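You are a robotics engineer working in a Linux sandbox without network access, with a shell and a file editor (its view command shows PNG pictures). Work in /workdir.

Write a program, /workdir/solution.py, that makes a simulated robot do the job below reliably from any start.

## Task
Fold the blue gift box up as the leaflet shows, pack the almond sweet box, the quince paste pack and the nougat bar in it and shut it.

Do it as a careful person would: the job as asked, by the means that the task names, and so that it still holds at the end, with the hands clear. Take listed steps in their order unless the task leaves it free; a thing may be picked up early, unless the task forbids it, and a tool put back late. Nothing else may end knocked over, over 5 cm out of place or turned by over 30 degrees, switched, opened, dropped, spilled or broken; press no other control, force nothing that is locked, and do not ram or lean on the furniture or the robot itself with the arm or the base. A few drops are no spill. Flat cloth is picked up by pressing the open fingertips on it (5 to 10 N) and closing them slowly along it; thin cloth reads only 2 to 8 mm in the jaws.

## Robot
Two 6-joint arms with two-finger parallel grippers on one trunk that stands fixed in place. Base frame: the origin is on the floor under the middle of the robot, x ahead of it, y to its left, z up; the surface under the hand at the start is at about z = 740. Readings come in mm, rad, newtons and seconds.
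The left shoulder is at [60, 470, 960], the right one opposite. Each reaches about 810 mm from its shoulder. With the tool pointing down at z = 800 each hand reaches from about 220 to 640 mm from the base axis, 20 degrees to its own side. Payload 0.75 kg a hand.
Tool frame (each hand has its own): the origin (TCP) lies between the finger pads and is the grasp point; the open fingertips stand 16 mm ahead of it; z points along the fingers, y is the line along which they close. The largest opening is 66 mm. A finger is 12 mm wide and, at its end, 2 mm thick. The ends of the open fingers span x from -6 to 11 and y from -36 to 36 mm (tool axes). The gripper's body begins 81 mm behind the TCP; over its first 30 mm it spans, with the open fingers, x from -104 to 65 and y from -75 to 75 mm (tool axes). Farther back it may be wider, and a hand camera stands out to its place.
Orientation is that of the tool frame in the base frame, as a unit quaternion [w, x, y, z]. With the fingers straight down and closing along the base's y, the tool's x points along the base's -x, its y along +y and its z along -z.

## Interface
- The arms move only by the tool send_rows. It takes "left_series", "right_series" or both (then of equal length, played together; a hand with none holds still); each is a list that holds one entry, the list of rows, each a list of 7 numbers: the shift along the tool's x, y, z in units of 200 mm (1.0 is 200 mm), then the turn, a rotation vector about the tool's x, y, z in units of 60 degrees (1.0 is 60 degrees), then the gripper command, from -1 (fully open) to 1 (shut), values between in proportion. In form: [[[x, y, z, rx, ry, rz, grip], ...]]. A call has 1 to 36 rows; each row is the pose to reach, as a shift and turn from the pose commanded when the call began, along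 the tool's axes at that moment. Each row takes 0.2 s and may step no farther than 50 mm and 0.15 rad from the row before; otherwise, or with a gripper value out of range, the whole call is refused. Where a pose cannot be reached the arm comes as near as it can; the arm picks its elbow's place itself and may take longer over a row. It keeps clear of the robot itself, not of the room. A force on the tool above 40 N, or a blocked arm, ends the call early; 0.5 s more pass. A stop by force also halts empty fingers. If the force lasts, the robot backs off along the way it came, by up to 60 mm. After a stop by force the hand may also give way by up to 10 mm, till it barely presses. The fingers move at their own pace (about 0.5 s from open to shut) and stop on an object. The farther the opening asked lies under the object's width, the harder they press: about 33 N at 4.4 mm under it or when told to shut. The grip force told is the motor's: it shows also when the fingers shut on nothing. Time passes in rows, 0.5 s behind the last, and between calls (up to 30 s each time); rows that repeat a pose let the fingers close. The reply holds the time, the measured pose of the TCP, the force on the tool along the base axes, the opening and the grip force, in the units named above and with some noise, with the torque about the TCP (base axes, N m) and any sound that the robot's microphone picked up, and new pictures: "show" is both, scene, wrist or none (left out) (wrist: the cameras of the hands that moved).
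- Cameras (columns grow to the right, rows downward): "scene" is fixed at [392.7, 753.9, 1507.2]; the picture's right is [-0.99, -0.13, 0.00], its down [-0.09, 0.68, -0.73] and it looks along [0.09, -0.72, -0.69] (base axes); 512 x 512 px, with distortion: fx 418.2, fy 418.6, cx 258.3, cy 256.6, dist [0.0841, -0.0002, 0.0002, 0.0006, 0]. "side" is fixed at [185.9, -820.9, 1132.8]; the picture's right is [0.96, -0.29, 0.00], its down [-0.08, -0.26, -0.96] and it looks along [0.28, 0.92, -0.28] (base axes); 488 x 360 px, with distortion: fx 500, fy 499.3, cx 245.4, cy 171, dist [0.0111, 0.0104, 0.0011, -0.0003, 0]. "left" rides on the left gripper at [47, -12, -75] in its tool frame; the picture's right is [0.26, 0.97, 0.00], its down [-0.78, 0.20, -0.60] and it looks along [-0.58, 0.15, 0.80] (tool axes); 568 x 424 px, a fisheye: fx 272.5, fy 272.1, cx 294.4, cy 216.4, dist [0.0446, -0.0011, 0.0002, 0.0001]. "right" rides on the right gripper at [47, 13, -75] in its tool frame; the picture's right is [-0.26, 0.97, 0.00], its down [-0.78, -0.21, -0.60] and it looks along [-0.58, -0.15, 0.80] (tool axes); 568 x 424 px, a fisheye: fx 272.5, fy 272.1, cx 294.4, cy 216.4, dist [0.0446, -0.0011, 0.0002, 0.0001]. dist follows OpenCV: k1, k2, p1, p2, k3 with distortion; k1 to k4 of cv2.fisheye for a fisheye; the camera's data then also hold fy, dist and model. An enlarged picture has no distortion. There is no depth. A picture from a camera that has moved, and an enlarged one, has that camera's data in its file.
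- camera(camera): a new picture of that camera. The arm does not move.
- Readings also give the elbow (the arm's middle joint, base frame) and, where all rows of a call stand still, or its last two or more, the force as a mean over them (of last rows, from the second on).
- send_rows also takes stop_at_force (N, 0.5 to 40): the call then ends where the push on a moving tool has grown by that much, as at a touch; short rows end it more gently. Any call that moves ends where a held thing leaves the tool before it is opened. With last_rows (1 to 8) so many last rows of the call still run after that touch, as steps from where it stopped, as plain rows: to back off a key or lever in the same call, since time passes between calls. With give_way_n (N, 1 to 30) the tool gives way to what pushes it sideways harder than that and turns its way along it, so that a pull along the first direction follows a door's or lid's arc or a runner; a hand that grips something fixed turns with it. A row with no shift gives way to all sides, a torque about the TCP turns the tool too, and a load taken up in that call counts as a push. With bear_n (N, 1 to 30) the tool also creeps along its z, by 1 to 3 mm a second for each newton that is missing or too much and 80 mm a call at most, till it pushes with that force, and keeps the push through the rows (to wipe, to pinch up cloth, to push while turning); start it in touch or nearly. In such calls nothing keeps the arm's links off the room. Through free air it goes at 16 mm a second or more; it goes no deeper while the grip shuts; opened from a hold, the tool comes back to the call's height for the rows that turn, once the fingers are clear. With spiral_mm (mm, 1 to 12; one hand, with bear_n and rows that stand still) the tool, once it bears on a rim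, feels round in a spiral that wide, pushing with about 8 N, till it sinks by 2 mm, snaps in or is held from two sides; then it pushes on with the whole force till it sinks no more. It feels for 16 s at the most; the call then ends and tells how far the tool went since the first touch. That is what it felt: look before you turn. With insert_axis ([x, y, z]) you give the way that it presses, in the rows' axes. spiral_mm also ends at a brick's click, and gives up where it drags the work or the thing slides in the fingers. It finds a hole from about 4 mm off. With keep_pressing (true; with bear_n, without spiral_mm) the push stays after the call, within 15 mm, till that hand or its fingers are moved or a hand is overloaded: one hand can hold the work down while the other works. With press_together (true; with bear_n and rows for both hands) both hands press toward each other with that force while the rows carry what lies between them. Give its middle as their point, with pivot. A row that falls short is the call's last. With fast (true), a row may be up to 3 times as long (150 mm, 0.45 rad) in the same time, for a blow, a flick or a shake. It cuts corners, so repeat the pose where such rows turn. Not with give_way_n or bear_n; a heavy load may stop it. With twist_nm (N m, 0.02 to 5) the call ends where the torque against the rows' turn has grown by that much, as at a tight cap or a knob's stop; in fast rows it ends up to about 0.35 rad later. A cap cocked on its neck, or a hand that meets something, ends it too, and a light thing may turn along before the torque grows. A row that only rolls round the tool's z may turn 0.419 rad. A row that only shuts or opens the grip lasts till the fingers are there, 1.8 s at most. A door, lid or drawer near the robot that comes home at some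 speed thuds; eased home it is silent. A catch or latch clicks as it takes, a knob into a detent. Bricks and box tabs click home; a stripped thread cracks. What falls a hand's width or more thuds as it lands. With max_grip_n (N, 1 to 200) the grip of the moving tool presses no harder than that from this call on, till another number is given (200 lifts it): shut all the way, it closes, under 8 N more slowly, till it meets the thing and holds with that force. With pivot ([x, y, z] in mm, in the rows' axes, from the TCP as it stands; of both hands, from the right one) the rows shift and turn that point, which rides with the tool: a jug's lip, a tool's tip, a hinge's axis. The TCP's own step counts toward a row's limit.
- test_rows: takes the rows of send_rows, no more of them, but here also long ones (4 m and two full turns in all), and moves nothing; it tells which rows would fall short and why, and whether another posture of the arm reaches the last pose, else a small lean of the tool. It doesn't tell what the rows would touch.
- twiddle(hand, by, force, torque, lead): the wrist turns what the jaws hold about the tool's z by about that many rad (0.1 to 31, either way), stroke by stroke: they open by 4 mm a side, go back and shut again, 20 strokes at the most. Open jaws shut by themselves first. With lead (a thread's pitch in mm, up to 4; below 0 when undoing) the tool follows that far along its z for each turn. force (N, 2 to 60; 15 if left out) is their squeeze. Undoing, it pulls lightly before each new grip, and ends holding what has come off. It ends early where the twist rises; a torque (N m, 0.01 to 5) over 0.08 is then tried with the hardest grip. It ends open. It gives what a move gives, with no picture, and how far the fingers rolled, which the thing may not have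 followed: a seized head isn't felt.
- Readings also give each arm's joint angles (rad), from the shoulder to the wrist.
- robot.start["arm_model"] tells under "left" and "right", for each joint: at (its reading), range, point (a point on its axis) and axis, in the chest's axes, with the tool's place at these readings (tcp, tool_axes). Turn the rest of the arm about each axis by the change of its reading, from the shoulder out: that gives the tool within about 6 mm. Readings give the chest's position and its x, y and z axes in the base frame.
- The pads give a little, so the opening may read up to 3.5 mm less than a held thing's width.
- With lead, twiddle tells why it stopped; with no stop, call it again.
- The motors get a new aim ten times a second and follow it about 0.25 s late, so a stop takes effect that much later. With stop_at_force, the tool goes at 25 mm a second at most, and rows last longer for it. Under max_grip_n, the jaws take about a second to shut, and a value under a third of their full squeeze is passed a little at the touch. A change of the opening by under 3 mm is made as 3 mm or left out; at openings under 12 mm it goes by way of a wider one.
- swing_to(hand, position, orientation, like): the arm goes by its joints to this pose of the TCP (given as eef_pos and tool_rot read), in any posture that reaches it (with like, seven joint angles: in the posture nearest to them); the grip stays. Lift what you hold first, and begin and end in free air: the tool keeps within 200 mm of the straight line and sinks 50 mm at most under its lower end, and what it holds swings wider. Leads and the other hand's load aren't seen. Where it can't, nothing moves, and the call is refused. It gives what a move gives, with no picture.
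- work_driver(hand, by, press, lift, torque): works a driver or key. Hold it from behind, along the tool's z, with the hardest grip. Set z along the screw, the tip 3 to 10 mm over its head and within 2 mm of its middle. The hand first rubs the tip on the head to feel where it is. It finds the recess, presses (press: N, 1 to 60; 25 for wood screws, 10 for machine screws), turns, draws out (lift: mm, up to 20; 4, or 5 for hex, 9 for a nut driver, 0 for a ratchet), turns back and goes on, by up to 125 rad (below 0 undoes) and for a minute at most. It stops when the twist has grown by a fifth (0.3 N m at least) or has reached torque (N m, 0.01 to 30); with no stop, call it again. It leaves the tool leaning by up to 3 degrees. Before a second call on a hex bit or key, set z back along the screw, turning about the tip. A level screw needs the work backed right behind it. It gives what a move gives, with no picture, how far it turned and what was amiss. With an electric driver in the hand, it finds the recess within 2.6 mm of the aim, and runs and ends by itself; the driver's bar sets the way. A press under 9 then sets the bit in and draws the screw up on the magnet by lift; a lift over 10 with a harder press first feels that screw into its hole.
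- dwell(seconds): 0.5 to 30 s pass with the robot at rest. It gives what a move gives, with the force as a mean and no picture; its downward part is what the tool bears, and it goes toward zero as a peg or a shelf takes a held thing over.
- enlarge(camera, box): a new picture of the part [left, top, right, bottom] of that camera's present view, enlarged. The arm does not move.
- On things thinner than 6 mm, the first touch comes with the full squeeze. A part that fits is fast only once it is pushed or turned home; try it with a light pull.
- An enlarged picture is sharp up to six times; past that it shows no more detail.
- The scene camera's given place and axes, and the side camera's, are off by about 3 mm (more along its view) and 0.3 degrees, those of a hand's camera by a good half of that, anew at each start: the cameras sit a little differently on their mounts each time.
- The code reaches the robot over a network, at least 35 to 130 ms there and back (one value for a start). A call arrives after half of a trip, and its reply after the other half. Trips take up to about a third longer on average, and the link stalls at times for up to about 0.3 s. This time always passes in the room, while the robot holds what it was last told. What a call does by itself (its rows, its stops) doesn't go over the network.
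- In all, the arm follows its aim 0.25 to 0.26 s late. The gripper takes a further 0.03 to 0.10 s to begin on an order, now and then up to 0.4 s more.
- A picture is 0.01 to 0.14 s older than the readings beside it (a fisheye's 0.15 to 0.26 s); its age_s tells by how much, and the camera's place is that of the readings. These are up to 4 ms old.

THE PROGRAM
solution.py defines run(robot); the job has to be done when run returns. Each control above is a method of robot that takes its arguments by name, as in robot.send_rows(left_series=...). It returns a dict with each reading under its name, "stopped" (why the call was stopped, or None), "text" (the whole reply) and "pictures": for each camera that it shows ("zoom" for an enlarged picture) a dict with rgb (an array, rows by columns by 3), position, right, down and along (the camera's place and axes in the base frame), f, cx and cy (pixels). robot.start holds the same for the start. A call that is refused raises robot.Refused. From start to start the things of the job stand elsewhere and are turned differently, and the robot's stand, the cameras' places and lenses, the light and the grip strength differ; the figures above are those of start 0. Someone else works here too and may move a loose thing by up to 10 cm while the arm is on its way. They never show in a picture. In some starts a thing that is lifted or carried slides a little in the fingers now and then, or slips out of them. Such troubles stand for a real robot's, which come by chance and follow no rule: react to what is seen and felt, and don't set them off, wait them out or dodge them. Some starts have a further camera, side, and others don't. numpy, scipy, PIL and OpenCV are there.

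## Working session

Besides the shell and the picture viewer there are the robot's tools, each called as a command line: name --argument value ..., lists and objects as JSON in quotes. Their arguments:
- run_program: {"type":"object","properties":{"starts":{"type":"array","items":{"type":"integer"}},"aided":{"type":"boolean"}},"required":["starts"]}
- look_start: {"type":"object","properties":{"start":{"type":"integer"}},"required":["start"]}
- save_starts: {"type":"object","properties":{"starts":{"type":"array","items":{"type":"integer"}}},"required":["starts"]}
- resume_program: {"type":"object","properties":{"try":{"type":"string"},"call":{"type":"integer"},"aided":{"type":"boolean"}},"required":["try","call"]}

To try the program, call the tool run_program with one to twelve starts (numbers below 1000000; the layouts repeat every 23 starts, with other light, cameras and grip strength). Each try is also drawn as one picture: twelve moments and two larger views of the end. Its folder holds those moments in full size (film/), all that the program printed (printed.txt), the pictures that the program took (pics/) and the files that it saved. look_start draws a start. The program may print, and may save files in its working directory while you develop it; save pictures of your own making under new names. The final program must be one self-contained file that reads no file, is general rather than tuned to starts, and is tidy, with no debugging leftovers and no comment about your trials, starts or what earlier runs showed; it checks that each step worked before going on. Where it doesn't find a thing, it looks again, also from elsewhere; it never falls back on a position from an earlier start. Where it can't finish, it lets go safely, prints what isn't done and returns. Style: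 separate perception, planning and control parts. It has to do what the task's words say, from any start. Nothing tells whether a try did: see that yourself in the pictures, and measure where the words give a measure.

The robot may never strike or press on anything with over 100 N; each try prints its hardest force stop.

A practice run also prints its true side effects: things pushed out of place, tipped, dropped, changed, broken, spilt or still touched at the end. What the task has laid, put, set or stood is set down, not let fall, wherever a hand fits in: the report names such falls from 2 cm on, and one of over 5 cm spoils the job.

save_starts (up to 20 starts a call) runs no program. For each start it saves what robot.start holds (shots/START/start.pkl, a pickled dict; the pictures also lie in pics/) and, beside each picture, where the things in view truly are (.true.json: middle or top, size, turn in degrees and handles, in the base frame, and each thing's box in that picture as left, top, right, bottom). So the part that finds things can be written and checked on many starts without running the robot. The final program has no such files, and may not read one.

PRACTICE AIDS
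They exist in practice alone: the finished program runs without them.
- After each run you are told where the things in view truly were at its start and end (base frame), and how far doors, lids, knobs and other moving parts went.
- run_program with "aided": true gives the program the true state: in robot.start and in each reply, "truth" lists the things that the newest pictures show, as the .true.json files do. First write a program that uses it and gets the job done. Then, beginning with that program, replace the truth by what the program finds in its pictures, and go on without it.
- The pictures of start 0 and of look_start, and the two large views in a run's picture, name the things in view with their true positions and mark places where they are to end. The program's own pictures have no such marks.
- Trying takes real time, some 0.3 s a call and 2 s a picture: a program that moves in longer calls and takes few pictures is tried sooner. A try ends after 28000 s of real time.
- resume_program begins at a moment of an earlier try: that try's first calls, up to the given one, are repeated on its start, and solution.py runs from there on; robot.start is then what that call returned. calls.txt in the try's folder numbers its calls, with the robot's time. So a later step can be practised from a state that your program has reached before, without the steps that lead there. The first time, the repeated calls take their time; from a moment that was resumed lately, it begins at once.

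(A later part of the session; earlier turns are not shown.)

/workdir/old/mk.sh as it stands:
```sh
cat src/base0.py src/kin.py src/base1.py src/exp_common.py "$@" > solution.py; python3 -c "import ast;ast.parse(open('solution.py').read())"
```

```bash
cd /workdir; ls; cat mk.sh; cat dry.sh; wc -l src/*.py
```

```text
__pycache__
dry.sh
mk.sh
old
pics
runs
shots
solution.py
src
start0
tools
view
x
#!/bin/sh
# mk.sh experiment.py [state.pkl]
cd /workdir; cat src/geo.py src/see.py src/arm.py src/plan.py src/job.py src/dev.py > solution.py
if [ -n "$2" ]; then echo "STATE='$(base64 -w0 $2)'" >> solution.py; python3 -c "import pickle,sys;print('resume call',pickle.load(open('$2','rb'))[0])"; else echo "STATE=None" >> solution.py; fi
cat $1 >> solution.py; python3 -m py_compile solution.py
python3 tools/dry.py "$@" 2>&1 | tr ';' '\n' | grep -v '^ *[a-z_]*:[0-9]*$' | grep -v '^ *$' | cut -c1-200
  218 src/arm.py
   78 src/dev.py
  176 src/geo.py
  224 src/job.py
  146 src/plan.py
  189 src/see.py
 1031 total
```

```bash
cd /workdir; cat src/geo.py src/arm.py
```

```text
import numpy as np
import cv2
from scipy.optimize import least_squares
from scipy.spatial.transform import Rotation

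# ---------------------------------------------------------------- geometry
TABLE_Z = 740.0
HANDS = ("left", "right")
SIDE = {"left": 1, "right": -1}
EX, EY, EZ = np.eye(3)


def sd(a):
    return np.sin(np.radians(a))


def cd(a):
    return np.cos(np.radians(a))


def unit(v):
    v = np.asarray(v, float)
    return v / np.linalg.norm(v)


def frame(rot=None, pos=None):
    m = np.eye(4)
    if rot is not None:
        m[:3, :3] = rot
    if pos is not None:
        m[:3, 3] = pos
    return m


def inv(m):
    return frame(m[:3, :3].T, -m[:3, :3].T @ m[:3, 3])


def rot_of(vec):
    return cv2.Rodrigues(np.array(vec, float))[0]


def vec_of(rot):
    return Rotation.from_matrix(rot).as_rotvec()


def turn(axis, degrees, point=(0, 0, 0)):
    """The turn about the line along axis through point."""
    r, p = rot_of(np.radians(degrees) * unit(axis)), np.asarray(point, float)
    return frame(r, p - r @ p)


def apply(m, pts):
    return np.asarray(pts, float) @ m[:3, :3].T + m[:3, 3]


def aim(z, y):
    """Tool axes with the fingers along z, closing as nearly along y as they can."""
    z, y = unit(z), np.asarray(y, float)
    y = unit(y - z * (y @ z))
    return np.column_stack([np.cross(y, z), y, z])


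def blend(a, b, s):
    step = rot_of(s * vec_of(a[:3, :3].T @ b[:3, :3]))
    return frame(a[:3, :3] @ step, (1 - s) * a[:3, 3] + s * b[:3, 3])


def on_table(x, y, yaw):
    return frame(rot_of(np.radians(yaw) * EZ), (x, y, TABLE_Z))


def yaw_of(m):
    return np.degrees(np.arctan2(m[1, 0], m[0, 0]))


def wrap(a):
    return (a + 180) % 360 - 180


# ---------------------------------------------------------------- the box
# Box frame: origin on the table under the middle of the floor panel, x towards
# the lid, y to the left. Outlines are those of the flat blank; each starts and
# ends on the panel's crease.
CARD = 3.0


def blank_panels():
    """name -> (parent, point on the crease, its direction, outline)."""
    def both(half):
        return half + [(x, -y) for x, y in half[::-1]]

    def corner(cx, cy, r, start, stop, n):
        return [(cx + r * cd(a), cy + r * sd(a)) for a in np.linspace(start, stop, n)]

    ear = [(60, 85), (60, 134), (63.6, 138), (101.3, 138), (115.5, 113.3), (117, 85)]
    wing = [(123, 77.5), (125, 87), (130, 97), (138, 106), (150, 118), (168.7, 131.3),
            (203.7, 131.3), (222.7, 77.5)]
    panels = {
        "floor": (None, (0, 0), EX, both([(-56.5, 88), (56.5, 88)])),
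        "front": ("floor", (-56.5, 0), EY, both([(-56.5, 85.5), (-119.3, 85.5)]
                                                + corner(-119.3, 0, 10, 90, 18, 3))),
        "back": ("floor", (56.5, 0), -EY, both([(56.5, 85.5), (120, 85.5)])),
        "lid": ("back", (120, 0), -EY, both([(120, 77.5), (230, 77.5)])),
        "tuck": ("lid", (230, 0), -EY, both([(230, 73)] + corner(262.4, 49, 24, 90, 0, 5))),
    }
    for hand, s in SIDE.items():
        def add(name, parent, y, outline):
            panels[f"{hand} {name}"] = (parent, (0, s * y), s * EX, [(u, s * v) for u, v in outline])
        add("front ear", "front", 85, [(-u, v) for u, v in ear])
        add("back ear", "back", 85, ear)
        add("outer", "floor", 88, [(-57.7, 88), (-57.7, 151.5), (57.7, 151.5), (57.7, 88)])
        add("rim", f"{hand} outer", 151.5, [(-53.6, 151.5), (-53.6, 158), (53.6, 158), (53.6, 151.5)])
        add("inner", f"{hand} rim", 158, [(-53.6, 158), (-50.7, 220), (50.7, 220), (53.6, 158)])
        add("wing", "lid", 77.5, wing)
    return {name: (parent, np.array([*point, CARD / 2]), axis, np.array(outline, float))
            for name, (parent, point, axis, outline) in panels.items()}


PANELS = blank_panels()


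def fold(angles):
    """name -> the motion that takes that panel from the flat blank to its folded place."""
    out = {}
    for name, (parent, point, axis, _) in PANELS.items():
        a = angles.get(name, 0.0)
        out[name] = np.eye(4) if parent is None else out[parent] @ turn(axis, a, point) if a else out[parent]
    return out


# ---------------------------------------------------------------- cameras
class Picture:
    """A picture with its lens and the camera's given place."""

    def __init__(self, data):
        self.rgb = np.asarray(data["rgb"])
        self.focal = np.array([data["f"], data.get("fy", data["f"])])
        self.centre = np.array([data["cx"], data["cy"]])
        self.dist = data.get("dist")
        self.fisheye = data.get("model") == "fisheye"
        u, _, v = np.linalg.svd(np.column_stack([data["right"], data["down"], data["along"]]))
        self.pose = frame(u @ v, data["position"])
        self.size = np.array(self.rgb.shape[1::-1])

    def pixels(self, pts):
        """Pixels of points given in the camera's own frame."""
        x, y, z = np.moveaxis(pts, -1, 0)
        k = self.dist
        if self.fisheye:
            r = np.hypot(x, y)
            t = np.arctan2(r, z)
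            s = t * (1 + t ** 2 * (k[0] + t ** 2 * (k[1] + t ** 2 * (k[2] + t ** 2 * k[3])))) / np.maximum(r, 1e-9)
            u, v = x * s, y * s
        else:
            z = np.maximum(z, 1e-3)
            u, v = np.clip(x / z, -3, 3), np.clip(y / z, -3, 3)
            if k is not None:
                r2 = u * u + v * v
                g = 1 + r2 * (k[0] + r2 * (k[1] + r2 * k[4]))
                u, v = (u * g + 2 * k[2] * u * v + k[3] * (r2 + 2 * u * u),
                        v * g + k[2] * (r2 + 2 * v * v) + 2 * k[3] * u * v)
        return np.stack([u, v], -1) * self.focal + self.centre

    def project(self, pts):
        return self.pixels(apply(inv(self.pose), pts))

    def holds(self, px, margin=3):
        ok = ((px > margin) & (px < self.size - 1 - margin)).all(-1)
        if self.fisheye:
            ok &= np.linalg.norm(px - self.centre, axis=-1) < 1.1 * self.focal[0] - margin
        return ok

    def sample(self, image, px):
        px = px.astype(np.float32)
        return cv2.remap(image, px[..., 0], px[..., 1], cv2.INTER_LINEAR, borderMode=cv2.BORDER_REPLICATE)


# ---------------------------------------------------------------- control
JOINTS = [0, 1, 3, 4, 5, 6]
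FULL_GAP = 66.0
TIP = 16.0
TIP_MIDDLE = 2.6
# How far friction keeps each joint from its aim (rad) when it moves up or down.
LAG_UP = np.array([-4.2, -6.7, -9.6, -2.5, 0.0, -5.5]) * 1e-3
LAG_DOWN = np.array([5.3, 17.0, 7.6, 3.5, 4.0, 6.0]) * 1e-3
STIFFNESS = np.array([80, 180, 180, 60, 80, 30]) * 1e3  # of the joints, N mm / rad


class Trouble(Exception):
    """A step that cannot be completed."""


class Chain:
    """The kinematics of one arm."""

    def __init__(self, model, chest):
        self.at = np.array(model["at"])[JOINTS]
        self.range = np.array(model["range"])[JOINTS]
        self.points = np.array(model["point"])[JOINTS] + chest
        self.axes = np.array([unit(model["axis"][j]) for j in JOINTS])
        u, _, v = np.linalg.svd(np.array(model["tool_axes"]).T)
        self.home = frame(u @ v, np.array(model["tcp"]) + chest)

    def links(self, q):
        """The tool's pose, and each joint's point and axis."""
        rot, pos, points, axes = np.eye(3), np.zeros(3), [], []
        for p, a, d in zip(self.points, self.axes, q - self.at):
            points.append(rot @ p + pos)
            axes.append(rot @ a)
            rot = rot @ rot_of(a * d)
            pos = points[-1] - rot @ p
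        return frame(rot, pos) @ self.home, np.array(points), np.array(axes)

    def pose(self, q):
        return self.links(q)[0]

    def solve(self, pose, q):
        """The joint angles near q that give the pose, or come nearest to it."""
        q = np.array(q, float)
        for _ in range(40):
            now, points, axes = self.links(q)
            error = np.r_[pose[:3, 3] - now[:3, 3], 200 * vec_of(pose[:3, :3] @ now[:3, :3].T)]
            if np.abs(error).max() < 0.01:
                break
            jac = np.vstack([np.cross(axes, now[:3, 3] - points).T, 200 * axes.T])
            step = np.linalg.solve(jac.T @ jac + 4 * np.eye(6), jac.T @ error)
            q += step * min(1, 0.4 / np.abs(step).max())
            q[2] = max(q[2], 0.15)
        return q

    def posture(self, pose):
        """The joint angles for a pose, with the elbow up and the wrist not flipped."""
        q = self.solve(pose, self.at)
        if q[4] < 0:
            q = self.solve(pose, q * [1, 1, 1, 1, -1, 1] + [0, 0, 0, np.pi, 0, np.pi])
        return np.radians(wrap(np.degrees(q)))

    def reaches(self, pose, q):
        return (np.linalg.norm(self.pose(q)[:3, 3] - pose[:3, 3]) < 1
                and (q > self.range[:, 0] + 0.04).all() and (q < self.range[:, 1] - 0.04).all())


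def spaced(start, goals, step, angle=0.11, least=1):
    """Poses from start through the goals, at most step (mm) and angle (rad) apart."""
    out = []
    for goal in goals:
        length = np.linalg.norm(goal[:3, 3] - start[:3, 3])
        rotation = np.linalg.norm(vec_of(start[:3, :3].T @ goal[:3, :3]))
        n = max(1, least, int(np.ceil(max(length / step, rotation / angle))))
        out += [blend(start, goal, (i + 1) / n) for i in range(n)]
        start = goal
    return out


class Arm:
    """Moves one hand in true coordinates, allowing for joint offsets and friction."""

    def __init__(self, robot, readings, name):
        self.robot, self.readings, self.name, self.side = robot, readings, name, SIDE[name]
        self.chain = Chain(robot.start["arm_model"][name], np.array(robot.start["chest position"]))
        self.offset = np.zeros(6)
        self.mount = np.eye(4)
        self.camera = inv(self.read) @ Picture(robot.start["pictures"][name]).pose
        self.asked_gap = FULL_GAP
        self.forget_aim()

    def forget_aim(self):
        self.sent, self.goal, self.push, self.lag = self.read, self.pose, np.zeros(3), np.zeros(6)

    def recalibrate(self, offset, mount):
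        self.goal = self.chain.pose(self.chain.solve(self.goal, self.q + self.offset) - self.offset + offset)
        self.offset, self.mount = offset, mount

    @property
    def read(self):
        w, x, y, z = self.readings[self.name + "_tool_rot"]
        return frame(Rotation.from_quat([x, y, z, w]).as_matrix(), self.readings[self.name + "_eef_pos"])

    @property
    def q(self):
        return self.chain.solve(self.read, np.array(self.readings[self.name + "_joint angles"])[JOINTS])

    @property
    def pose(self):
        return self.chain.pose(self.q + self.offset)

    @property
    def gap(self):
        return self.readings[self.name + "_finger_gap"]

    @property
    def force(self):
        return np.array(self.readings[self.name + "_wrist_force"])

    def send(self, poses, gaps, **options):
        back = inv(self.sent)
        rows = []
        for pose, gap in zip(poses, gaps):
            d = back @ pose
            rows.append([*(d[:3, 3] / 200).tolist(), *(vec_of(d[:3, :3]) / (np.pi / 3)).tolist(),
                         float(1 - 2 * gap / FULL_GAP)])
        self.readings.update(self.robot.send_rows(**{self.name + "_series": [rows]}, **options))
        self.sent = poses[-1]
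        return self.readings["stopped"]

    def lead(self, poses, pushes):
        """What to command so that the hand comes to the given poses and pushes so hard there."""
        q, lag, out = self.q, self.lag, []
        for pose, push in zip(poses, pushes):
            new = self.chain.solve(pose, q + self.offset) - self.offset
            _, points, axes = self.chain.links(new)
            down = LAG_DOWN.copy()
            down[1] += 7.5e-5 * (np.linalg.norm((points[4] - points[1])[:2]) - 430)
            bend = np.cross(axes, apply(pose, TIP * EZ) - points) @ push / STIFFNESS
            lag = lag + np.clip(np.abs(new - q) / 0.004, 0, 1) * (np.where(new > q, LAG_UP, down) - lag)
            q = new
            out.append(self.chain.pose(q + bend - lag))
        return out, lag

    def move(self, goals, step=35, gap=None, push=None, free=True, stay=0, **options):
        """Goes along straight lines through the goals. Returns why it was stopped, or None.

        gap is the opening of the jaws and push the force of the fingertips, each one in all or
        one for each goal; free says that the hand ends in free air, so that its readings tell
        what was last commanded.
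        """
        goals = [goals] if isinstance(goals, np.ndarray) else list(goals)
        widths = np.broadcast_to(self.asked_gap if gap is None else gap, len(goals))
        forces = np.broadcast_to(0.0 if push is None else push, (len(goals), 3))
        poses, gaps, pushes = [], [], []
        for goal, width, force in zip(goals, widths, forces):
            start, before = (poses[-1], pushes[-1]) if poses else (self.goal, self.push)
            part = spaced(start, [goal], step, least=int(np.linalg.norm(force - before) / 3))
            poses += part
            gaps += [width] * len(part)
            pushes += list(np.linspace(before, force, len(part) + 1)[1:])
        for series in (poses, gaps, pushes):
            series += series[-1:] * stay
        while poses:
            count = min(len(poses), 30)
            while True:
                led, lag = self.lead(poses[:count], pushes)
                parts = [spaced(a, [b], 48, 0.145) for a, b in zip([self.sent] + led, led)]
                if sum(map(len, parts)) <= 36:
                    break
                count -= 3
            self.asked_gap = gaps[count - 1]
            stopped = self.send(sum(parts, []), [g for g, part in zip(gaps, parts) for _ in part], **options)
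            if stopped:
                self.forget_aim()
                return stopped
            self.goal, self.push, self.lag = poses[count - 1], pushes[count - 1], lag
            if free and push is None:
                self.sent = blend(self.sent, self.chain.pose(self.q - lag), 0.7)
            poses, gaps, pushes = poses[count:], gaps[count:], pushes[count:]
        return None

    def shift(self, by, **options):
        return self.move(frame(pos=by) @ self.goal, **options)

    def settle(self, within=1.5):
        for _ in range(2):
            if np.linalg.norm(self.pose[:3, 3] - self.goal[:3, 3]) > within:
                self.move(self.goal, stay=1)

    def route(self, goal):
        """Poses on the way to a goal in free air: the fingers on a straight line, the joints evenly."""
        first, last = self.q + self.offset, self.chain.posture(goal)
        if not self.chain.reaches(goal, last):
            raise Trouble(f"the {self.name} arm does not reach where it has to go")
        start, way = self.goal, []
        n = 2 + int(max(np.abs(last - first).max() / 0.1, np.linalg.norm(goal[:3, 3] - start[:3, 3]) / 33))
        for s in np.linspace(0, 1, n):
            pose = self.chain.pose((1 - s) * first + s * last)
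            pose[:3, 3] = (1 - s) * start[:3, 3] + s * goal[:3, 3]
            way.append(pose)
        return way

    def jaws(self, gap, rows=3, **options):
        self.asked_gap = gap
        return self.send([self.sent] * rows, [gap] * rows, **options)

    def look(self):
        """A picture from the hand's camera, with the camera's true pose."""
        self.readings.update(self.robot.dwell(seconds=0.5))
        picture = Picture(self.robot.camera(camera=self.name)["pictures"][self.name])
        picture.hand, picture.q, picture.given = self.name, self.q, picture.pose
        picture.tool, picture.gap = self.pose, self.gap
        picture.pose = self.camera_pose(picture.q, picture.given, self.offset, self.mount)
        return picture

    def camera_pose(self, q, given, offset, mount):
        return self.chain.pose(q + offset) @ inv(self.chain.pose(q)) @ given @ mount
```

```bash
cd /workdir; cat src/plan.py src/job.py src/dev.py; cat x/e18.py
```

```text
# ---------------------------------------------------------------- planning
# Hand poses are worked out in the box frame for the left hand, and mirrored for the right.
MIRROR = np.diag([1.0, -1.0, 1.0, 1.0])


def for_hand(hand, pose):
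    return pose if hand == "left" else MIRROR @ pose @ MIRROR


def tool_at(tip, z, y, across=0.0):
    """The pose with the fingers' ends at tip, or the point that far along the tool's y from them."""
    axes = aim(z, y)
    return frame(axes, np.asarray(tip, float) - axes @ [0, across, TIP])


def touching(spot, z, y):
    """The pose of shut fingers whose lowest corner is at spot."""
    axes = aim(z, y)
    corner = [TIP_MIDDLE - 6 * np.clip(5 * axes[2, 0], -1, 1), -1.5 * np.clip(5 * axes[2, 1], -1, 1), TIP]
    return frame(axes, np.asarray(spot, float) - axes @ corner)


def leaning(out, back=0.0):
    """The way the fingers point when the hand leans outwards, and towards the lid."""
    return unit([-np.tan(np.radians(back)), -np.tan(np.radians(out)), -1])


def rolled(out, back, roll):
    """Tool axes for a leaning hand; roll 0 closes across the box, its camera on the near side."""
    return aim(leaning(out, back), [-sd(roll), cd(roll), 0])


def viewing(axes, target, distance):
    """The pose with these tool axes from which the camera sees target clear of the fingers."""
    return frame(axes, np.asarray(target, float) - axes @ (distance * unit([-0.36, 0.1, 0.93]) + [47, -12, -75]))


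def parked(hand):
    return for_hand(hand, frame(rolled(0, 0, 0), [300, 400, 1040]))


# (lean outwards, lean away from the robot, roll, distance) of the views that calibrate a hand.
SURVEY = {"left": [(0, 0, 0, 300), (35, 0, 0, 210), (30, 20, -50, 220), (0, -25, -90, 210),
                   (0, -20, 20, 220), (40, 0, 90, 230), (10, -10, 110, 200)],
          "right": [(30, 0, 0, 260), (45, 0, 10, 210), (40, 10, -50, 230), (15, -20, -90, 210),
                    (30, -25, 20, 220), (45, 0, 90, 230), (30, -15, 95, 210)]}


def crease(name, angles, along):
    """A frame on a panel's crease: x the way the unfolded panel lies, z its parent's inner side."""
    parent, point, axis, _ = PANELS[name]
    return fold(angles)[parent] @ frame(np.column_stack([np.cross(EZ, axis), -axis, EZ]), point + along * np.abs(axis))


def lifting(radius, angle, lean, gap=FULL_GAP, flip=1, sideways=0.0):
    """In a crease frame: the outer finger's end under the panel, which stands at that angle."""
    tip = radius * np.array([cd(angle), 0, sd(angle)]) + CARD / 2 * np.array([sd(angle), 0, -cd(angle)])
    z = -np.array([sd(lean), np.tan(np.radians(sideways)), cd(lean)])
    pose = tool_at(tip, z, flip * np.array([cd(lean), 0, -sd(lean)]), flip * gap / 2)
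    return pose @ frame(pos=[6 * np.clip(5 * pose[2, 0], -1, 1) - TIP_MIDDLE, 0, 0])


def raised(pose, by):
    return frame(pos=by * EZ) @ pose


def drawn_back(pose, by):
    return pose @ frame(pos=-by * EZ)


def pressing(spot, lean, towards, roll):
    """Shut fingers on spot, the hand leaning towards one azimuth and its camera at another."""
    z = -np.array([sd(lean) * cd(towards), sd(lean) * sd(towards), cd(lean)])
    return touching(spot, z, np.cross(z, [cd(roll), sd(roll), 0]))


def gripping(name, angles, spot, along, flip=1):
    """The jaws on both faces of a panel: their ends at spot of the blank, pointing along it."""
    pose = tool_at([*spot, CARD / 2], [*along, 0], flip * EZ) @ frame(pos=[-TIP_MIDDLE, 0, 0])
    return fold(angles)[name] @ pose


def sweep(*keys, step=7):
    """Values from the first tuple through the others, none changing by more than step."""
    keys = np.array(keys, float).reshape(len(keys), -1)
    parts = [np.linspace(a, b, int(np.abs(b - a).max() / step) + 2)[1:] for a, b in zip(keys, keys[1:])]
    return np.squeeze(np.vstack(parts), axis=1) if keys.shape[1] == 1 else np.vstack(parts)


# Balls (x, y, z, radius in the tool frame) that cover a hand with its jaws at any opening.
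HAND_BALLS = np.array([(2, y, 6, 14) for y in (-30, -10, 10, 30)] + [(0, y, -40, 34) for y in (-34, 0, 34)]
                      + [(0, y, -84, 28) for y in (-58, -20, 20, 58)] + [(46, 0, -84, 28), (-98, 0, -112, 40)]
                      + [(0, 0, z, 40) for z in (-130, -170, -210)], float)


def box_points(box, angles):
    """Points along the edges of all panels."""
    folded = fold(angles)
    return np.vstack([apply(box @ folded[name], [[*p, 0] for p, _ in edge_points(outline, 16)])
                      for name, (_, _, _, outline) in PANELS.items()])


def headroom(pose, obstacles, margin=18):
    """The least height of the TCP, over that place and with those axes, at which the hand is clear."""
    balls, radii = apply(pose, HAND_BALLS[:, :3]), HAND_BALLS[:, 3:] + margin
    spare = radii ** 2 - ((balls[:, None, :2] - obstacles[:, :2]) ** 2).sum(2)
    tops = np.where(spare > 0, obstacles[:, 2] + np.sqrt(np.abs(spare)), TABLE_Z + radii)
    return pose[2, 3] + (tops - balls[:, 2:]).max()


def arched(way, obstacles):
    """The way, raised where it has to be, so that it rises once and comes down once."""
    need = np.array([max(pose[2, 3], headroom(pose, obstacles)) for pose in way])
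    need = np.maximum(need, np.maximum(np.r_[need[1:], 0], np.r_[0, need[:-1]]) - 15)
    heights = np.minimum(np.maximum.accumulate(need), np.maximum.accumulate(need[::-1])[::-1])
    return [raised(pose, height - pose[2, 3]) for pose, height in zip(way, heights)]


def astride(x, z, lean, gap):
    """In a side wall's crease frame: open jaws with the outer finger's end at (x, z)."""
    pose = tool_at([x, 0, z], [-sd(lean), 0, -cd(lean)], [-cd(lean), 0, sd(lean)], -gap / 2)
    return pose @ frame(pos=[-TIP_MIDDLE, 0, 0])


# For each ear, keys of: its angle, the place of the touch (out from the crease, height on the wall),
# the hand's lean (outwards, towards the front), its roll and its opening. A high touch would tip
# the wall inwards until the ear jams on the card below.
EAR_PUSH = {"back": [(-60, 64, 5, 53, -4, 0, 66), (-40, 46, 5, 53, -4, 0, 66), (0, 46, 5, 48, -8, 0, 66),
                     (30, 44, 9, 41, -2, 0, 46), (60, 40, 17, 42, 5, 0, 30), (85, 39, 21, 42, 15, 0, 20),
                     (105, 38, 20, 38, 26, 20, 0), (150, 39, 18, 30, 25, 90, 0)],
            "front": [(-60, 64, 5, 45, 10, 0, 40), (-40, 46, 5, 45, 10, 0, 40), (0, 46, 5, 45, 10, 0, 40),
                      (30, 44, 8, 42, 5, 0, 34), (60, 41, 16, 42, 2, 0, 28), (85, 40, 19, 42, 0, 0, 22),
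                      (105, 40, 18, 45, -5, 0, 0), (150, 40, 18, 48, -12, 0, 0)]}


def behind_ear(wall, wall_angle, angle):
    """The pose and opening with one fingertip low on the outer face of a left ear at that angle."""
    name, end, keys = f"left {wall} ear", 1 if wall == "back" else -1, np.array(EAR_PUSH[wall])
    radius, height, out, forward, roll, gap = (np.interp(angle, keys[:, 0], column) for column in keys.T[1:])
    ear, z = fold({wall: wall_angle, name: angle})[name], leaning(out, -forward)
    axes = aim(z, np.cross(z, EY)) @ rot_of(np.radians(roll) * EZ)
    towards = ear[:3, 2] @ axes - np.interp(angle, [20, 70], [1, 0]) * axes[2]
    corner = [TIP_MIDDLE + np.clip(18 * towards[0], -6, 6), end * np.sign(axes[0, 1]) * gap / 2, TIP]
    return frame(axes, apply(ear, [end * (56.5 + height), 85 + radius, 0]) - axes @ corner), gap


# ---------------------------------------------------------------- the job
HOLD_FORCE = 20.0
SETTING_TIME = 10.0  # for which a crease is held overbent, so that it keeps more of the bend


class Job:
    def __init__(self, robot):
        self.robot, self.readings = robot, dict(robot.start)
        self.arms = {hand: Arm(robot, self.readings, hand) for hand in HANDS}
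        self.left, self.right = self.arms["left"], self.arms["right"]
        self.box = on_table(350, 150, 0)
        self.angles = {}
        self.others = np.array([(x, y, TABLE_Z + 35) for x in range(280, 640, 30) for y in range(-400, 30, 30)])

    # ---- moves
    def fly(self, arm, goal, then=(), **options):
        """Takes a free hand to a pose, over the box."""
        way = arched(arm.route(goal), np.vstack([box_points(self.box, self.angles), self.others]))
        arm.move([*way, goal, *then], **options)

    def park(self, arm):
        self.fly(arm, parked(arm.name), gap=FULL_GAP)

    def hold(self, arm, pose):
        """Presses the card to the table with shut fingers, so that it cannot slide."""
        pose = self.box @ pose
        self.fly(arm, drawn_back(pose, 110), then=[raised(pose, 6)], gap=0)
        arm.move([pose, pose], push=[-2 * EZ, -HOLD_FORCE * EZ], step=3)

    def let_go(self, arm, by=90):
        arm.move([arm.goal, raised(arm.goal, 12), drawn_back(raised(arm.goal, 12), by)])

    def drag(self, arm, spot, roll, places, force=15):
        """Slides the flat blank through the given places with the open fingertips."""
        hold = tool_at([*spot, CARD], -EZ, [-sd(roll), cd(roll), 0]) @ frame(pos=[-TIP_MIDDLE, 0, 0])
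        self.fly(arm, raised(self.box @ hold, 8), gap=60)
        arm.move([self.box @ hold] * 2, push=[-2 * EZ, -force * EZ], step=3)
        way = [place @ hold for place in spaced(self.box, places, 20, 0.12)]
        steps = np.diff([pose[:3, 3] for pose in [arm.goal] + way], axis=0)
        arm.move(way, push=[force * (0.55 * unit(step) - EZ) for step in steps], step=20)
        self.box = places[-1]
        self.let_go(arm)

    def pry(self, arm, name, along, length, flip=1, upto=53):
        """Lifts a flat panel's edge: one fingertip stands on the crease, the other presses on the
        cut edge, and the hand tilts."""
        at = self.box @ crease(name, {}, along)
        wide = min(FULL_GAP, length + 5)
        foot = np.array([length + 4.5 - wide, 0, CARD / 2])

        def pose(angle, gap):
            stand = tool_at(foot, -EZ, flip * EX, -flip * gap / 2) @ frame(pos=[-TIP_MIDDLE, 0, 0])
            return at @ turn(-EY, angle, foot) @ stand

        self.fly(arm, raised(pose(-2.3, wide), 8), gap=wide)
        arm.settle()
        arm.move([pose(-2.3, wide)] * 2, push=[-3 * EZ, -16 * EZ], step=3)
        e = inv(at) @ arm.pose
        note("   tips", apply(e, [0, -flip * wide / 2, TIP]), apply(e, [0, flip * wide / 2, TIP]))
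        arm.move(pose(-2.3, wide - 4.5), gap=0, push=-16 * EZ, stay=6, max_grip_n=9)
        gap = arm.gap
        arm.move([pose(a, gap) for a in sweep(-2.3, 15, step=4)], push=-18 * EZ)
        arm.move([pose(a, gap) for a in sweep(15, upto, step=6)], push=-20 * EZ)
        arm.move([pose(a, gap) for a in sweep(upto, 22, step=6)], push=-14 * EZ)
        arm.move([pose(22, FULL_GAP)] * 2, gap=FULL_GAP, push=[-8 * EZ, -3 * EZ], max_grip_n=200)
        self.let_go(arm)
        self.angles[name] = 16

    def push_panel(self, arm, at, keys, force, **how):
        """Pushes a panel round its crease, through keys of (radius, angle, lean, gap)."""
        way = sweep(*keys)
        arm.move([at @ lifting(*key, **how) for key in way], step=9, gap=way[:, 3],
                 push=[at[:3, :3] @ turn(-EY, a)[:3, :3] @ [0, 0, force] for a in way[:, 1]])

    def carry(self, arm, to):
        """Slides the box to another place by its front wall."""
        hold = gripping("front", self.angles, (-97, 35), (1, 0))
        self.fly(arm, raised(self.box @ hold, 50), then=[self.box @ hold], gap=40)
        arm.jaws(0)
        arm.move([place @ hold for place in spaced(self.box, [to], 25, 0.1)], stay=1)
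        self.box = to
        self.release(arm)

    def release(self, arm, by=70):
        arm.jaws(30)
        arm.move(drawn_back(arm.goal, by))

    def wait(self, seconds):
        self.readings.update(self.robot.dwell(seconds=seconds))

    # ---- steps
    def survey(self):
        """Finds the blank, and calibrates both hands on it."""
        views = []
        self.park(self.right)
        for arm in (self.left, self.right):
            for out, back, roll, distance in SURVEY[arm.name]:
                y = np.clip(self.box[1, 3] + 20, 140, 220) if arm is self.left else -np.clip(self.box[1, 3] - 80, 20, 110)
                spot = [380, y, TABLE_Z]
                self.fly(arm, for_hand(arm.name, viewing(rolled(out, back, roll), spot, distance)))
                picture = arm.look()
                seen, weight, share = fit_blank(picture, spot_blank(picture)[0])
                if share > 0.6:
                    views.append((picture, seen, weight, 0))
                    if len(views) == 1:
                        found = picture.pose @ seen
                        self.box = on_table(*found[:2, 3], yaw_of(found))
            self.park(arm)
        self.box, worst = calibrate(self.arms, views)
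        note("views", len(views), np.array(worst), self.box[:2, 3], yaw_of(self.box))

    def lid_grip(self, back, slope, depth=90):
        return self.box @ gripping("lid", {"back": back, "lid": slope - back}, (120 + depth, 0), (-1, 0), -1)

    def take_lid(self):
        arm, gap = self.left, 56

        def under(back, slope, tuck, depth):
            angles = {"back": back, "lid": slope - back, "tuck": tuck}
            return self.box @ gripping("tuck", angles, (286.4 - depth, 0), (-1, 0), -1) @ frame(pos=[0, 1.5 - gap / 2, 0])

        at = self.box @ crease("tuck", {}, 0)
        self.fly(arm, raised(at @ lifting(66, 4, 50, gap), 10), then=[at @ lifting(66, 4, 50, gap)], gap=gap)
        arm.settle()
        arm.move(at @ lifting(42, 5, 50, gap), step=5)
        arm.move(under(12, 25, 15, 22), step=8)
        arm.move([under(12, 25, 15, 76), under(12, 25, 0, 76)], step=8)
        arm.move([self.lid_grip(12, 25) @ frame(pos=[0, 1.5 - g / 2, 0]) for g in (42, 28, 14, 3)],
                 gap=[42, 28, 14, 0], stay=3)

    def swing_lid(self, *keys):
        """Leads the gripped lid through keys of (back wall's angle, lid's slope, pull along the lid,
        push across the wall, push downwards)."""
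        way, out = sweep(*keys), self.box[:3, 0]
        self.left.move([self.lid_grip(b, s) for b, s in way[:, :2]], step=10,
                       push=[pull * (cd(s) * out + sd(s) * EZ) + push * (cd(b) * EZ - sd(b) * out) - down * EZ
                             for b, s, pull, push, down in way])

    def raise_back(self):
        arm = self.left
        self.hold(self.right, pressing([10, 25, CARD], 28, 145, 0))
        self.take_lid()
        self.swing_lid((12, 25, 0, 0, 0), (35, 35, 3, 1.5, 0), (55, 35, 3, 2, 0), (60, 22, 2, 2, 0), (88, 42, 0, 2.5, 5),
                       (102, 56, 0, 1.5, 8))
        self.angles.update(back=102, lid=-46)
        self.let_go(self.right)
        self.park(self.right)
        self.swing_lid((102, 56, 0, 1.5, 8), (112, 68, 0, 0.5, 8), (135, 90, 0, 0, 6))
        self.swing_lid((135, 90, 0, 0, 6), (150, 103, 0, 0, 18))
        self.wait(1.5 * SETTING_TIME)
        self.swing_lid((150, 103, 0, 0, 4), (125, 97, 0, 0, 1), (88, 62, 0, 0, 1))
        arm.jaws(30)
        arm.move(self.lid_grip(88, 62, 185), step=20)
        self.angles.update({"back": 88, "lid": -28, "left back ear": -40, "right back ear": -40})

    def raise_front(self):
        arm, at = self.right, self.box @ crease("front", {}, 30)
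        self.hold(self.left, pressing([38, 0, CARD], 25, 0, 90))
        self.fly(arm, raised(at @ lifting(70, 4, 38, flip=-1), 10), then=[at @ lifting(70, 4, 38, flip=-1)], gap=FULL_GAP)
        arm.settle()
        self.push_panel(arm, at, [(70, 4, 38, 66), (51, 5, 38, 66)], 0, flip=-1)
        self.push_panel(arm, at, [(51, 5, 38, 66), (48, 45, 42, 66), (48, 100, 42, 40), (48, 136, 45, 26)], 2, flip=-1)
        self.push_panel(arm, at, [(48, 136, 45, 26), (48, 152, 45, 26)], 9, flip=-1)
        self.wait(1.5 * SETTING_TIME)
        self.push_panel(arm, at, [(48, 148, 45, 26), (50, 75, 42, 40), (90, 70, 42, 40)], 0, flip=-1)
        self.angles.update({"front": 90, "left front ear": -40, "right front ear": -40})
        self.park(arm)
        self.let_go(self.left)

    def fold_ear(self, side, wall, to=148):
        arm = self.left

        def pose(angle):
            return self.box @ for_hand(side, behind_ear(wall, min(self.angles[wall], 88), angle)[0])

        def through(*angles, step=9):
            way = sweep(*angles, step=step + 1)
            arm.move([pose(a) for a in way], gap=[behind_ear(wall, 90, a)[1] for a in way], step=step)

        start = self.angles.get(f"{side} {wall} ear", 0) - 19
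        self.fly(arm, drawn_back(pose(start), 70), then=[pose(start)], gap=behind_ear(wall, 90, start)[1])
        through(start, 10)
        through(10, 45)
        through(45, 90)
        through(90, to)
        self.wait(SETTING_TIME)
        arm.move([pose(a) for a in sweep(to, 105, step=15)] + [frame(pos=SIDE[side] * 20 * self.box[:3, 1]) @ pose(105)], step=15)
        self.let_go(arm, 60)
        self.angles[f"{side} {wall} ear"] = 86

    def lift_flap(self, side):
        arm, at = self.left, crease("left outer", {}, -5)

        def pose(outer, rim, inner, depth, lean, gap):
            folded = fold({"left outer": outer, "left rim": rim, "left inner": inner})["left inner"]
            x, _, z = apply(inv(at) @ folded, [0, 220 - depth, 0])
            return self.box @ for_hand(side, at @ astride(x, z, lean, gap))

        start = [self.box @ for_hand(side, at @ astride(x, z, 45, 66)) for x, z in ((142, 15), (138, 4), (113, 4))]
        self.fly(arm, start[0], then=start[1:2], gap=FULL_GAP)
        arm.settle()
        arm.move(start[2], step=6)
        for way in sweep((0, 0, 15, 20, 45, 66), (30, 8, 28, 20, 45, 66)), sweep((30, 8, 28, 20, 45, 66), (60, 15, 35, 22, 40, 66), (90, 22, 42, 24, 30, 50)):
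            arm.move([pose(*key) for key in way], gap=way[:, 5], step=12)
        way = sweep((90, 22, 42, 24, 30, 50), (35, 5, 25, 22, 45, 66), (25, 0, 10, -15, 45, 66), step=12)
        arm.move([pose(*key) for key in way], gap=way[:, 5], step=20)
        self.angles.update({f"{side} outer": 38, f"{side} rim": 5, f"{side} inner": 25})

    def roll_flap(self, side):
        arm, at = self.left, crease("left outer", {}, -5)

        def through(*keys, **options):
            way = sweep(*keys, step=6)
            arm.move([self.box @ for_hand(side, at @ astride(*key)) for key in way], gap=way[:, 3], step=10, **options)

        through((150, 60, 50, 66), (135, 18, 65, 66))
        through((135, 18, 65, 66), (98, 18, 65, 66), (58, 37, 65, 66), (16, 43, 65, 66))
        through((16, 43, 65, 66), (4, 50, 40, 58), (2.5, 55, 15, 52))
        through((2.5, 55, 15, 52), (2.5, 52, 0, 48))
        through((2.5, 52, 0, 48), (2.5, 35, 0, 40))
        through((2.5, 35, 0, 40), (2.5, 24, 0, 28))
        through((2.5, 24, 0, 28), (2.5, 20, 0, 19))


# ================================================================ DEV
import pickle, base64, time, traceback
np.set_printoptions(precision=1, suppress=True, linewidth=200)
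def note(*a): print(*[round(float(x),1) if isinstance(x,(float,np.floating)) else x for x in a])
class Proxy:
    def __init__(s, r, n=0): s.r=r; s.n=n; s.start=r.start; s.Refused=r.Refused; s.last=r.start; s.trace=False; s.job=None
    def __getattr__(s, k):
        f=getattr(s.r,k)
        def g(**kw):
            s.n+=1; out=f(**kw)
            if 'truth' in out: s.last=out
            for l in out['text'].split('\n'):
                if any(w in l.lower() for w in('sound','click','heard','thud','short','buckl')): print('   !',s.n,l[:150])
            if out.get('stopped'): print('   stop',s.n,out['stopped'][:90])
            return out
        return g
def short(n): return ''.join(w[0] for w in n.split()).upper() if ' ' in n else n
TN={'front wall':'front','back wall':'back','wall top':'rim','outer wall':'outer','inner wall':'inner','lid wing':'wing','tuck flap':'tuck'}
def truth_angles(j):
    o={}
    for t in j.robot.last.get('truth',[]):
        if 'now' in t:
            n=t['name'].replace('blue gift box ','')
            for a,b in TN.items(): n=n.replace(a,b)
            o[n]=t['now']
    return o
def truth_box(j):
    T={t['name']:t for t in j.robot.last.get('truth',[])}; t=T.get('blue gift box')
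    if t is None: return None,0
    ax=[(np.degrees(np.arctan2(T[k]['axis'][1],T[k]['axis'][0]))+d) for k,d in(('blue gift box front wall',-90),('blue gift box back wall',90),('blue gift box left outer wall',0)) if k in T]
    y=t['yaw']+90; y=y+np.mean([wrap(a-y) for a in ax]) if ax else y
    return on_table(t['centre'][0],t['centre'][1],y),t['tilt']
def sync(j):
    B,_=truth_box(j); j.box=j.G@B; j.angles.update({k:v for k,v in truth_angles(j).items() if k in PANELS})
SEEN={}
def say(j,arm,tag='',across=0):
    B,tilt=truth_box(j); A=truth_angles(j); d=inv(j.box)@getattr(j,'G',np.eye(4))@B if B is not None else np.eye(4)
    print(f'#{j.robot.n}',tag,arm.name[0],apply(inv(j.box)@arm.pose,[0,across*arm.side*arm.gap/2,TIP]),'F',(j.box[:3,:3].T@arm.force).round(0).astype(int),'g%.0f'%arm.gap,
          'dB',np.r_[d[:2,3],yaw_of(d)].round(0).astype(int),'t%.0f'%tilt if tilt else '',' '.join(f'{short(k)}={v:.0f}' for k,v in sorted(A.items()) if abs(v-SEEN.get(k,0))>1.5))
    SEEN.update({k:v for k,v in A.items() if abs(v-SEEN.get(k,0))>1.5})
def save(j,name):
    st={k:v for k,v in j.__dict__.items() if k not in('robot','readings','arms','left','right')}
    arms={h:{k:v for k,v in a.__dict__.items() if k not in('robot','readings','chain')} for h,a in j.arms.items()}
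    start={k:j.robot.start[k] for k in('arm_model','chest position')}; start['pictures']={h:{**j.robot.start['pictures'][h],'rgb':np.zeros((424,568,0))} for h in HANDS}
    pickle.dump((j.robot.n,st,arms,start,{k:v for k,v in j.readings.items() if k not in('pictures','truth','text')}),open(f'state_{name}.pkl','wb'))
    print(f'== saved {name} at call {j.robot.n} t={j.readings["time_s"]}')
def shot(j,cam='side',c=(0,0,50),r=170):
    d=j.cams.get(cam) or j.cams['scene']; cam=cam if cam in j.cams else 'scene'; p=Picture(d); x,y=p.project(apply(j.box,c)); k=p.focal[0]*r/np.linalg.norm(apply(j.box,c)-p.pose[:3,3]); w,h=p.size
    j.robot.enlarge(camera=cam,box=[int(max(0,x-k)),int(max(0,y-k*h/w)),int(min(w,x+k)),int(min(h,y+k*h/w))])
_move=Arm.move; TRACE=set()
def move(self,goals,*a,**k):
    r=_move(self,goals,*a,**k)
    import inspect
    f=inspect.stack(0)[1]
    if f.function in TRACE: say(JOB,self,f'{f.function}:{f.lineno-f.frame.f_code.co_firstlineno}')
    return r
Arm.move=move
def trace(*n): TRACE.clear(); TRACE.update(n)
def dataset(j,name,views=((0,0,0),(35,0,0),(5,10,-75)),d=360,fixed=True):
    P=[]
    for v in views:
        j.fly(j.left,viewing(rolled(*v),apply(j.box,[15,0,30]),d),gap=66); P.append(j.left.look())
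    if fixed: P.append(Picture(j.robot.camera(camera='scene')['pictures']['scene']))
    sync(j); pickle.dump(dict(pics=[p.__dict__ for p in P],box=j.box,angles=dict(j.angles),known=truth_angles(j)),open(f'data_{name}.pkl','wb')); say(j,j.left,'DATA '+name)
def begin(robot):
    if STATE is None:
        j=Job(Proxy(robot)); j.cams={k:{**v,'rgb':np.zeros(v['rgb'].shape[:2]+(0,))} for k,v in robot.start['pictures'].items() if k in('scene','side')}; return j
    n,st,arms,start,rd=pickle.loads(base64.b64decode(STATE)); p=Proxy(robot,n); p.start={**rd,**robot.start,**start}
    j=Job(p); j.__dict__.update(st)
    for h in arms: j.arms[h].__dict__.update(arms[h])
    return j
def run(robot):
    global JOB
    j=JOB=begin(robot)
    try: experiment(j)
    except Exception: print(traceback.format_exc()[-900:])
def experiment(j):
    L,R=j.left,j.right
    trace('lift_flap','through','roll_flap')
    j.angles.update({f'{s} {w} ear':-41 for s in HANDS for w in('front','back')})
    j.hold(R,pressing([-10,64,CARD],38,92,25))
    j.fold_ear('right','back'); j.fold_ear('right','front'); sync(j); say(j,L,'ears'); shot(j,'scene'); save(j,'ears')
    j.lift_flap('right'); sync(j); save(j,'lifted')
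    j.roll_flap('right'); shot(j,'scene'); save(j,'rolled')
    def P(*k): return j.box@for_hand('right',crease("left outer", {}, -5)@astride(*k))
    L.move(P(2.5,19,0,13),gap=13,stay=2); say(j,L,'g13')
    L.move(P(2.5,18,0,10),gap=0,stay=5); say(j,L,'pinch'); j.wait(8); say(j,L,'wait'); shot(j,'scene'); save(j,'pinched')
    L.jaws(40); say(j,L,'open'); j.let_go(L); say(j,L,'gone'); shot(j,'scene')
```

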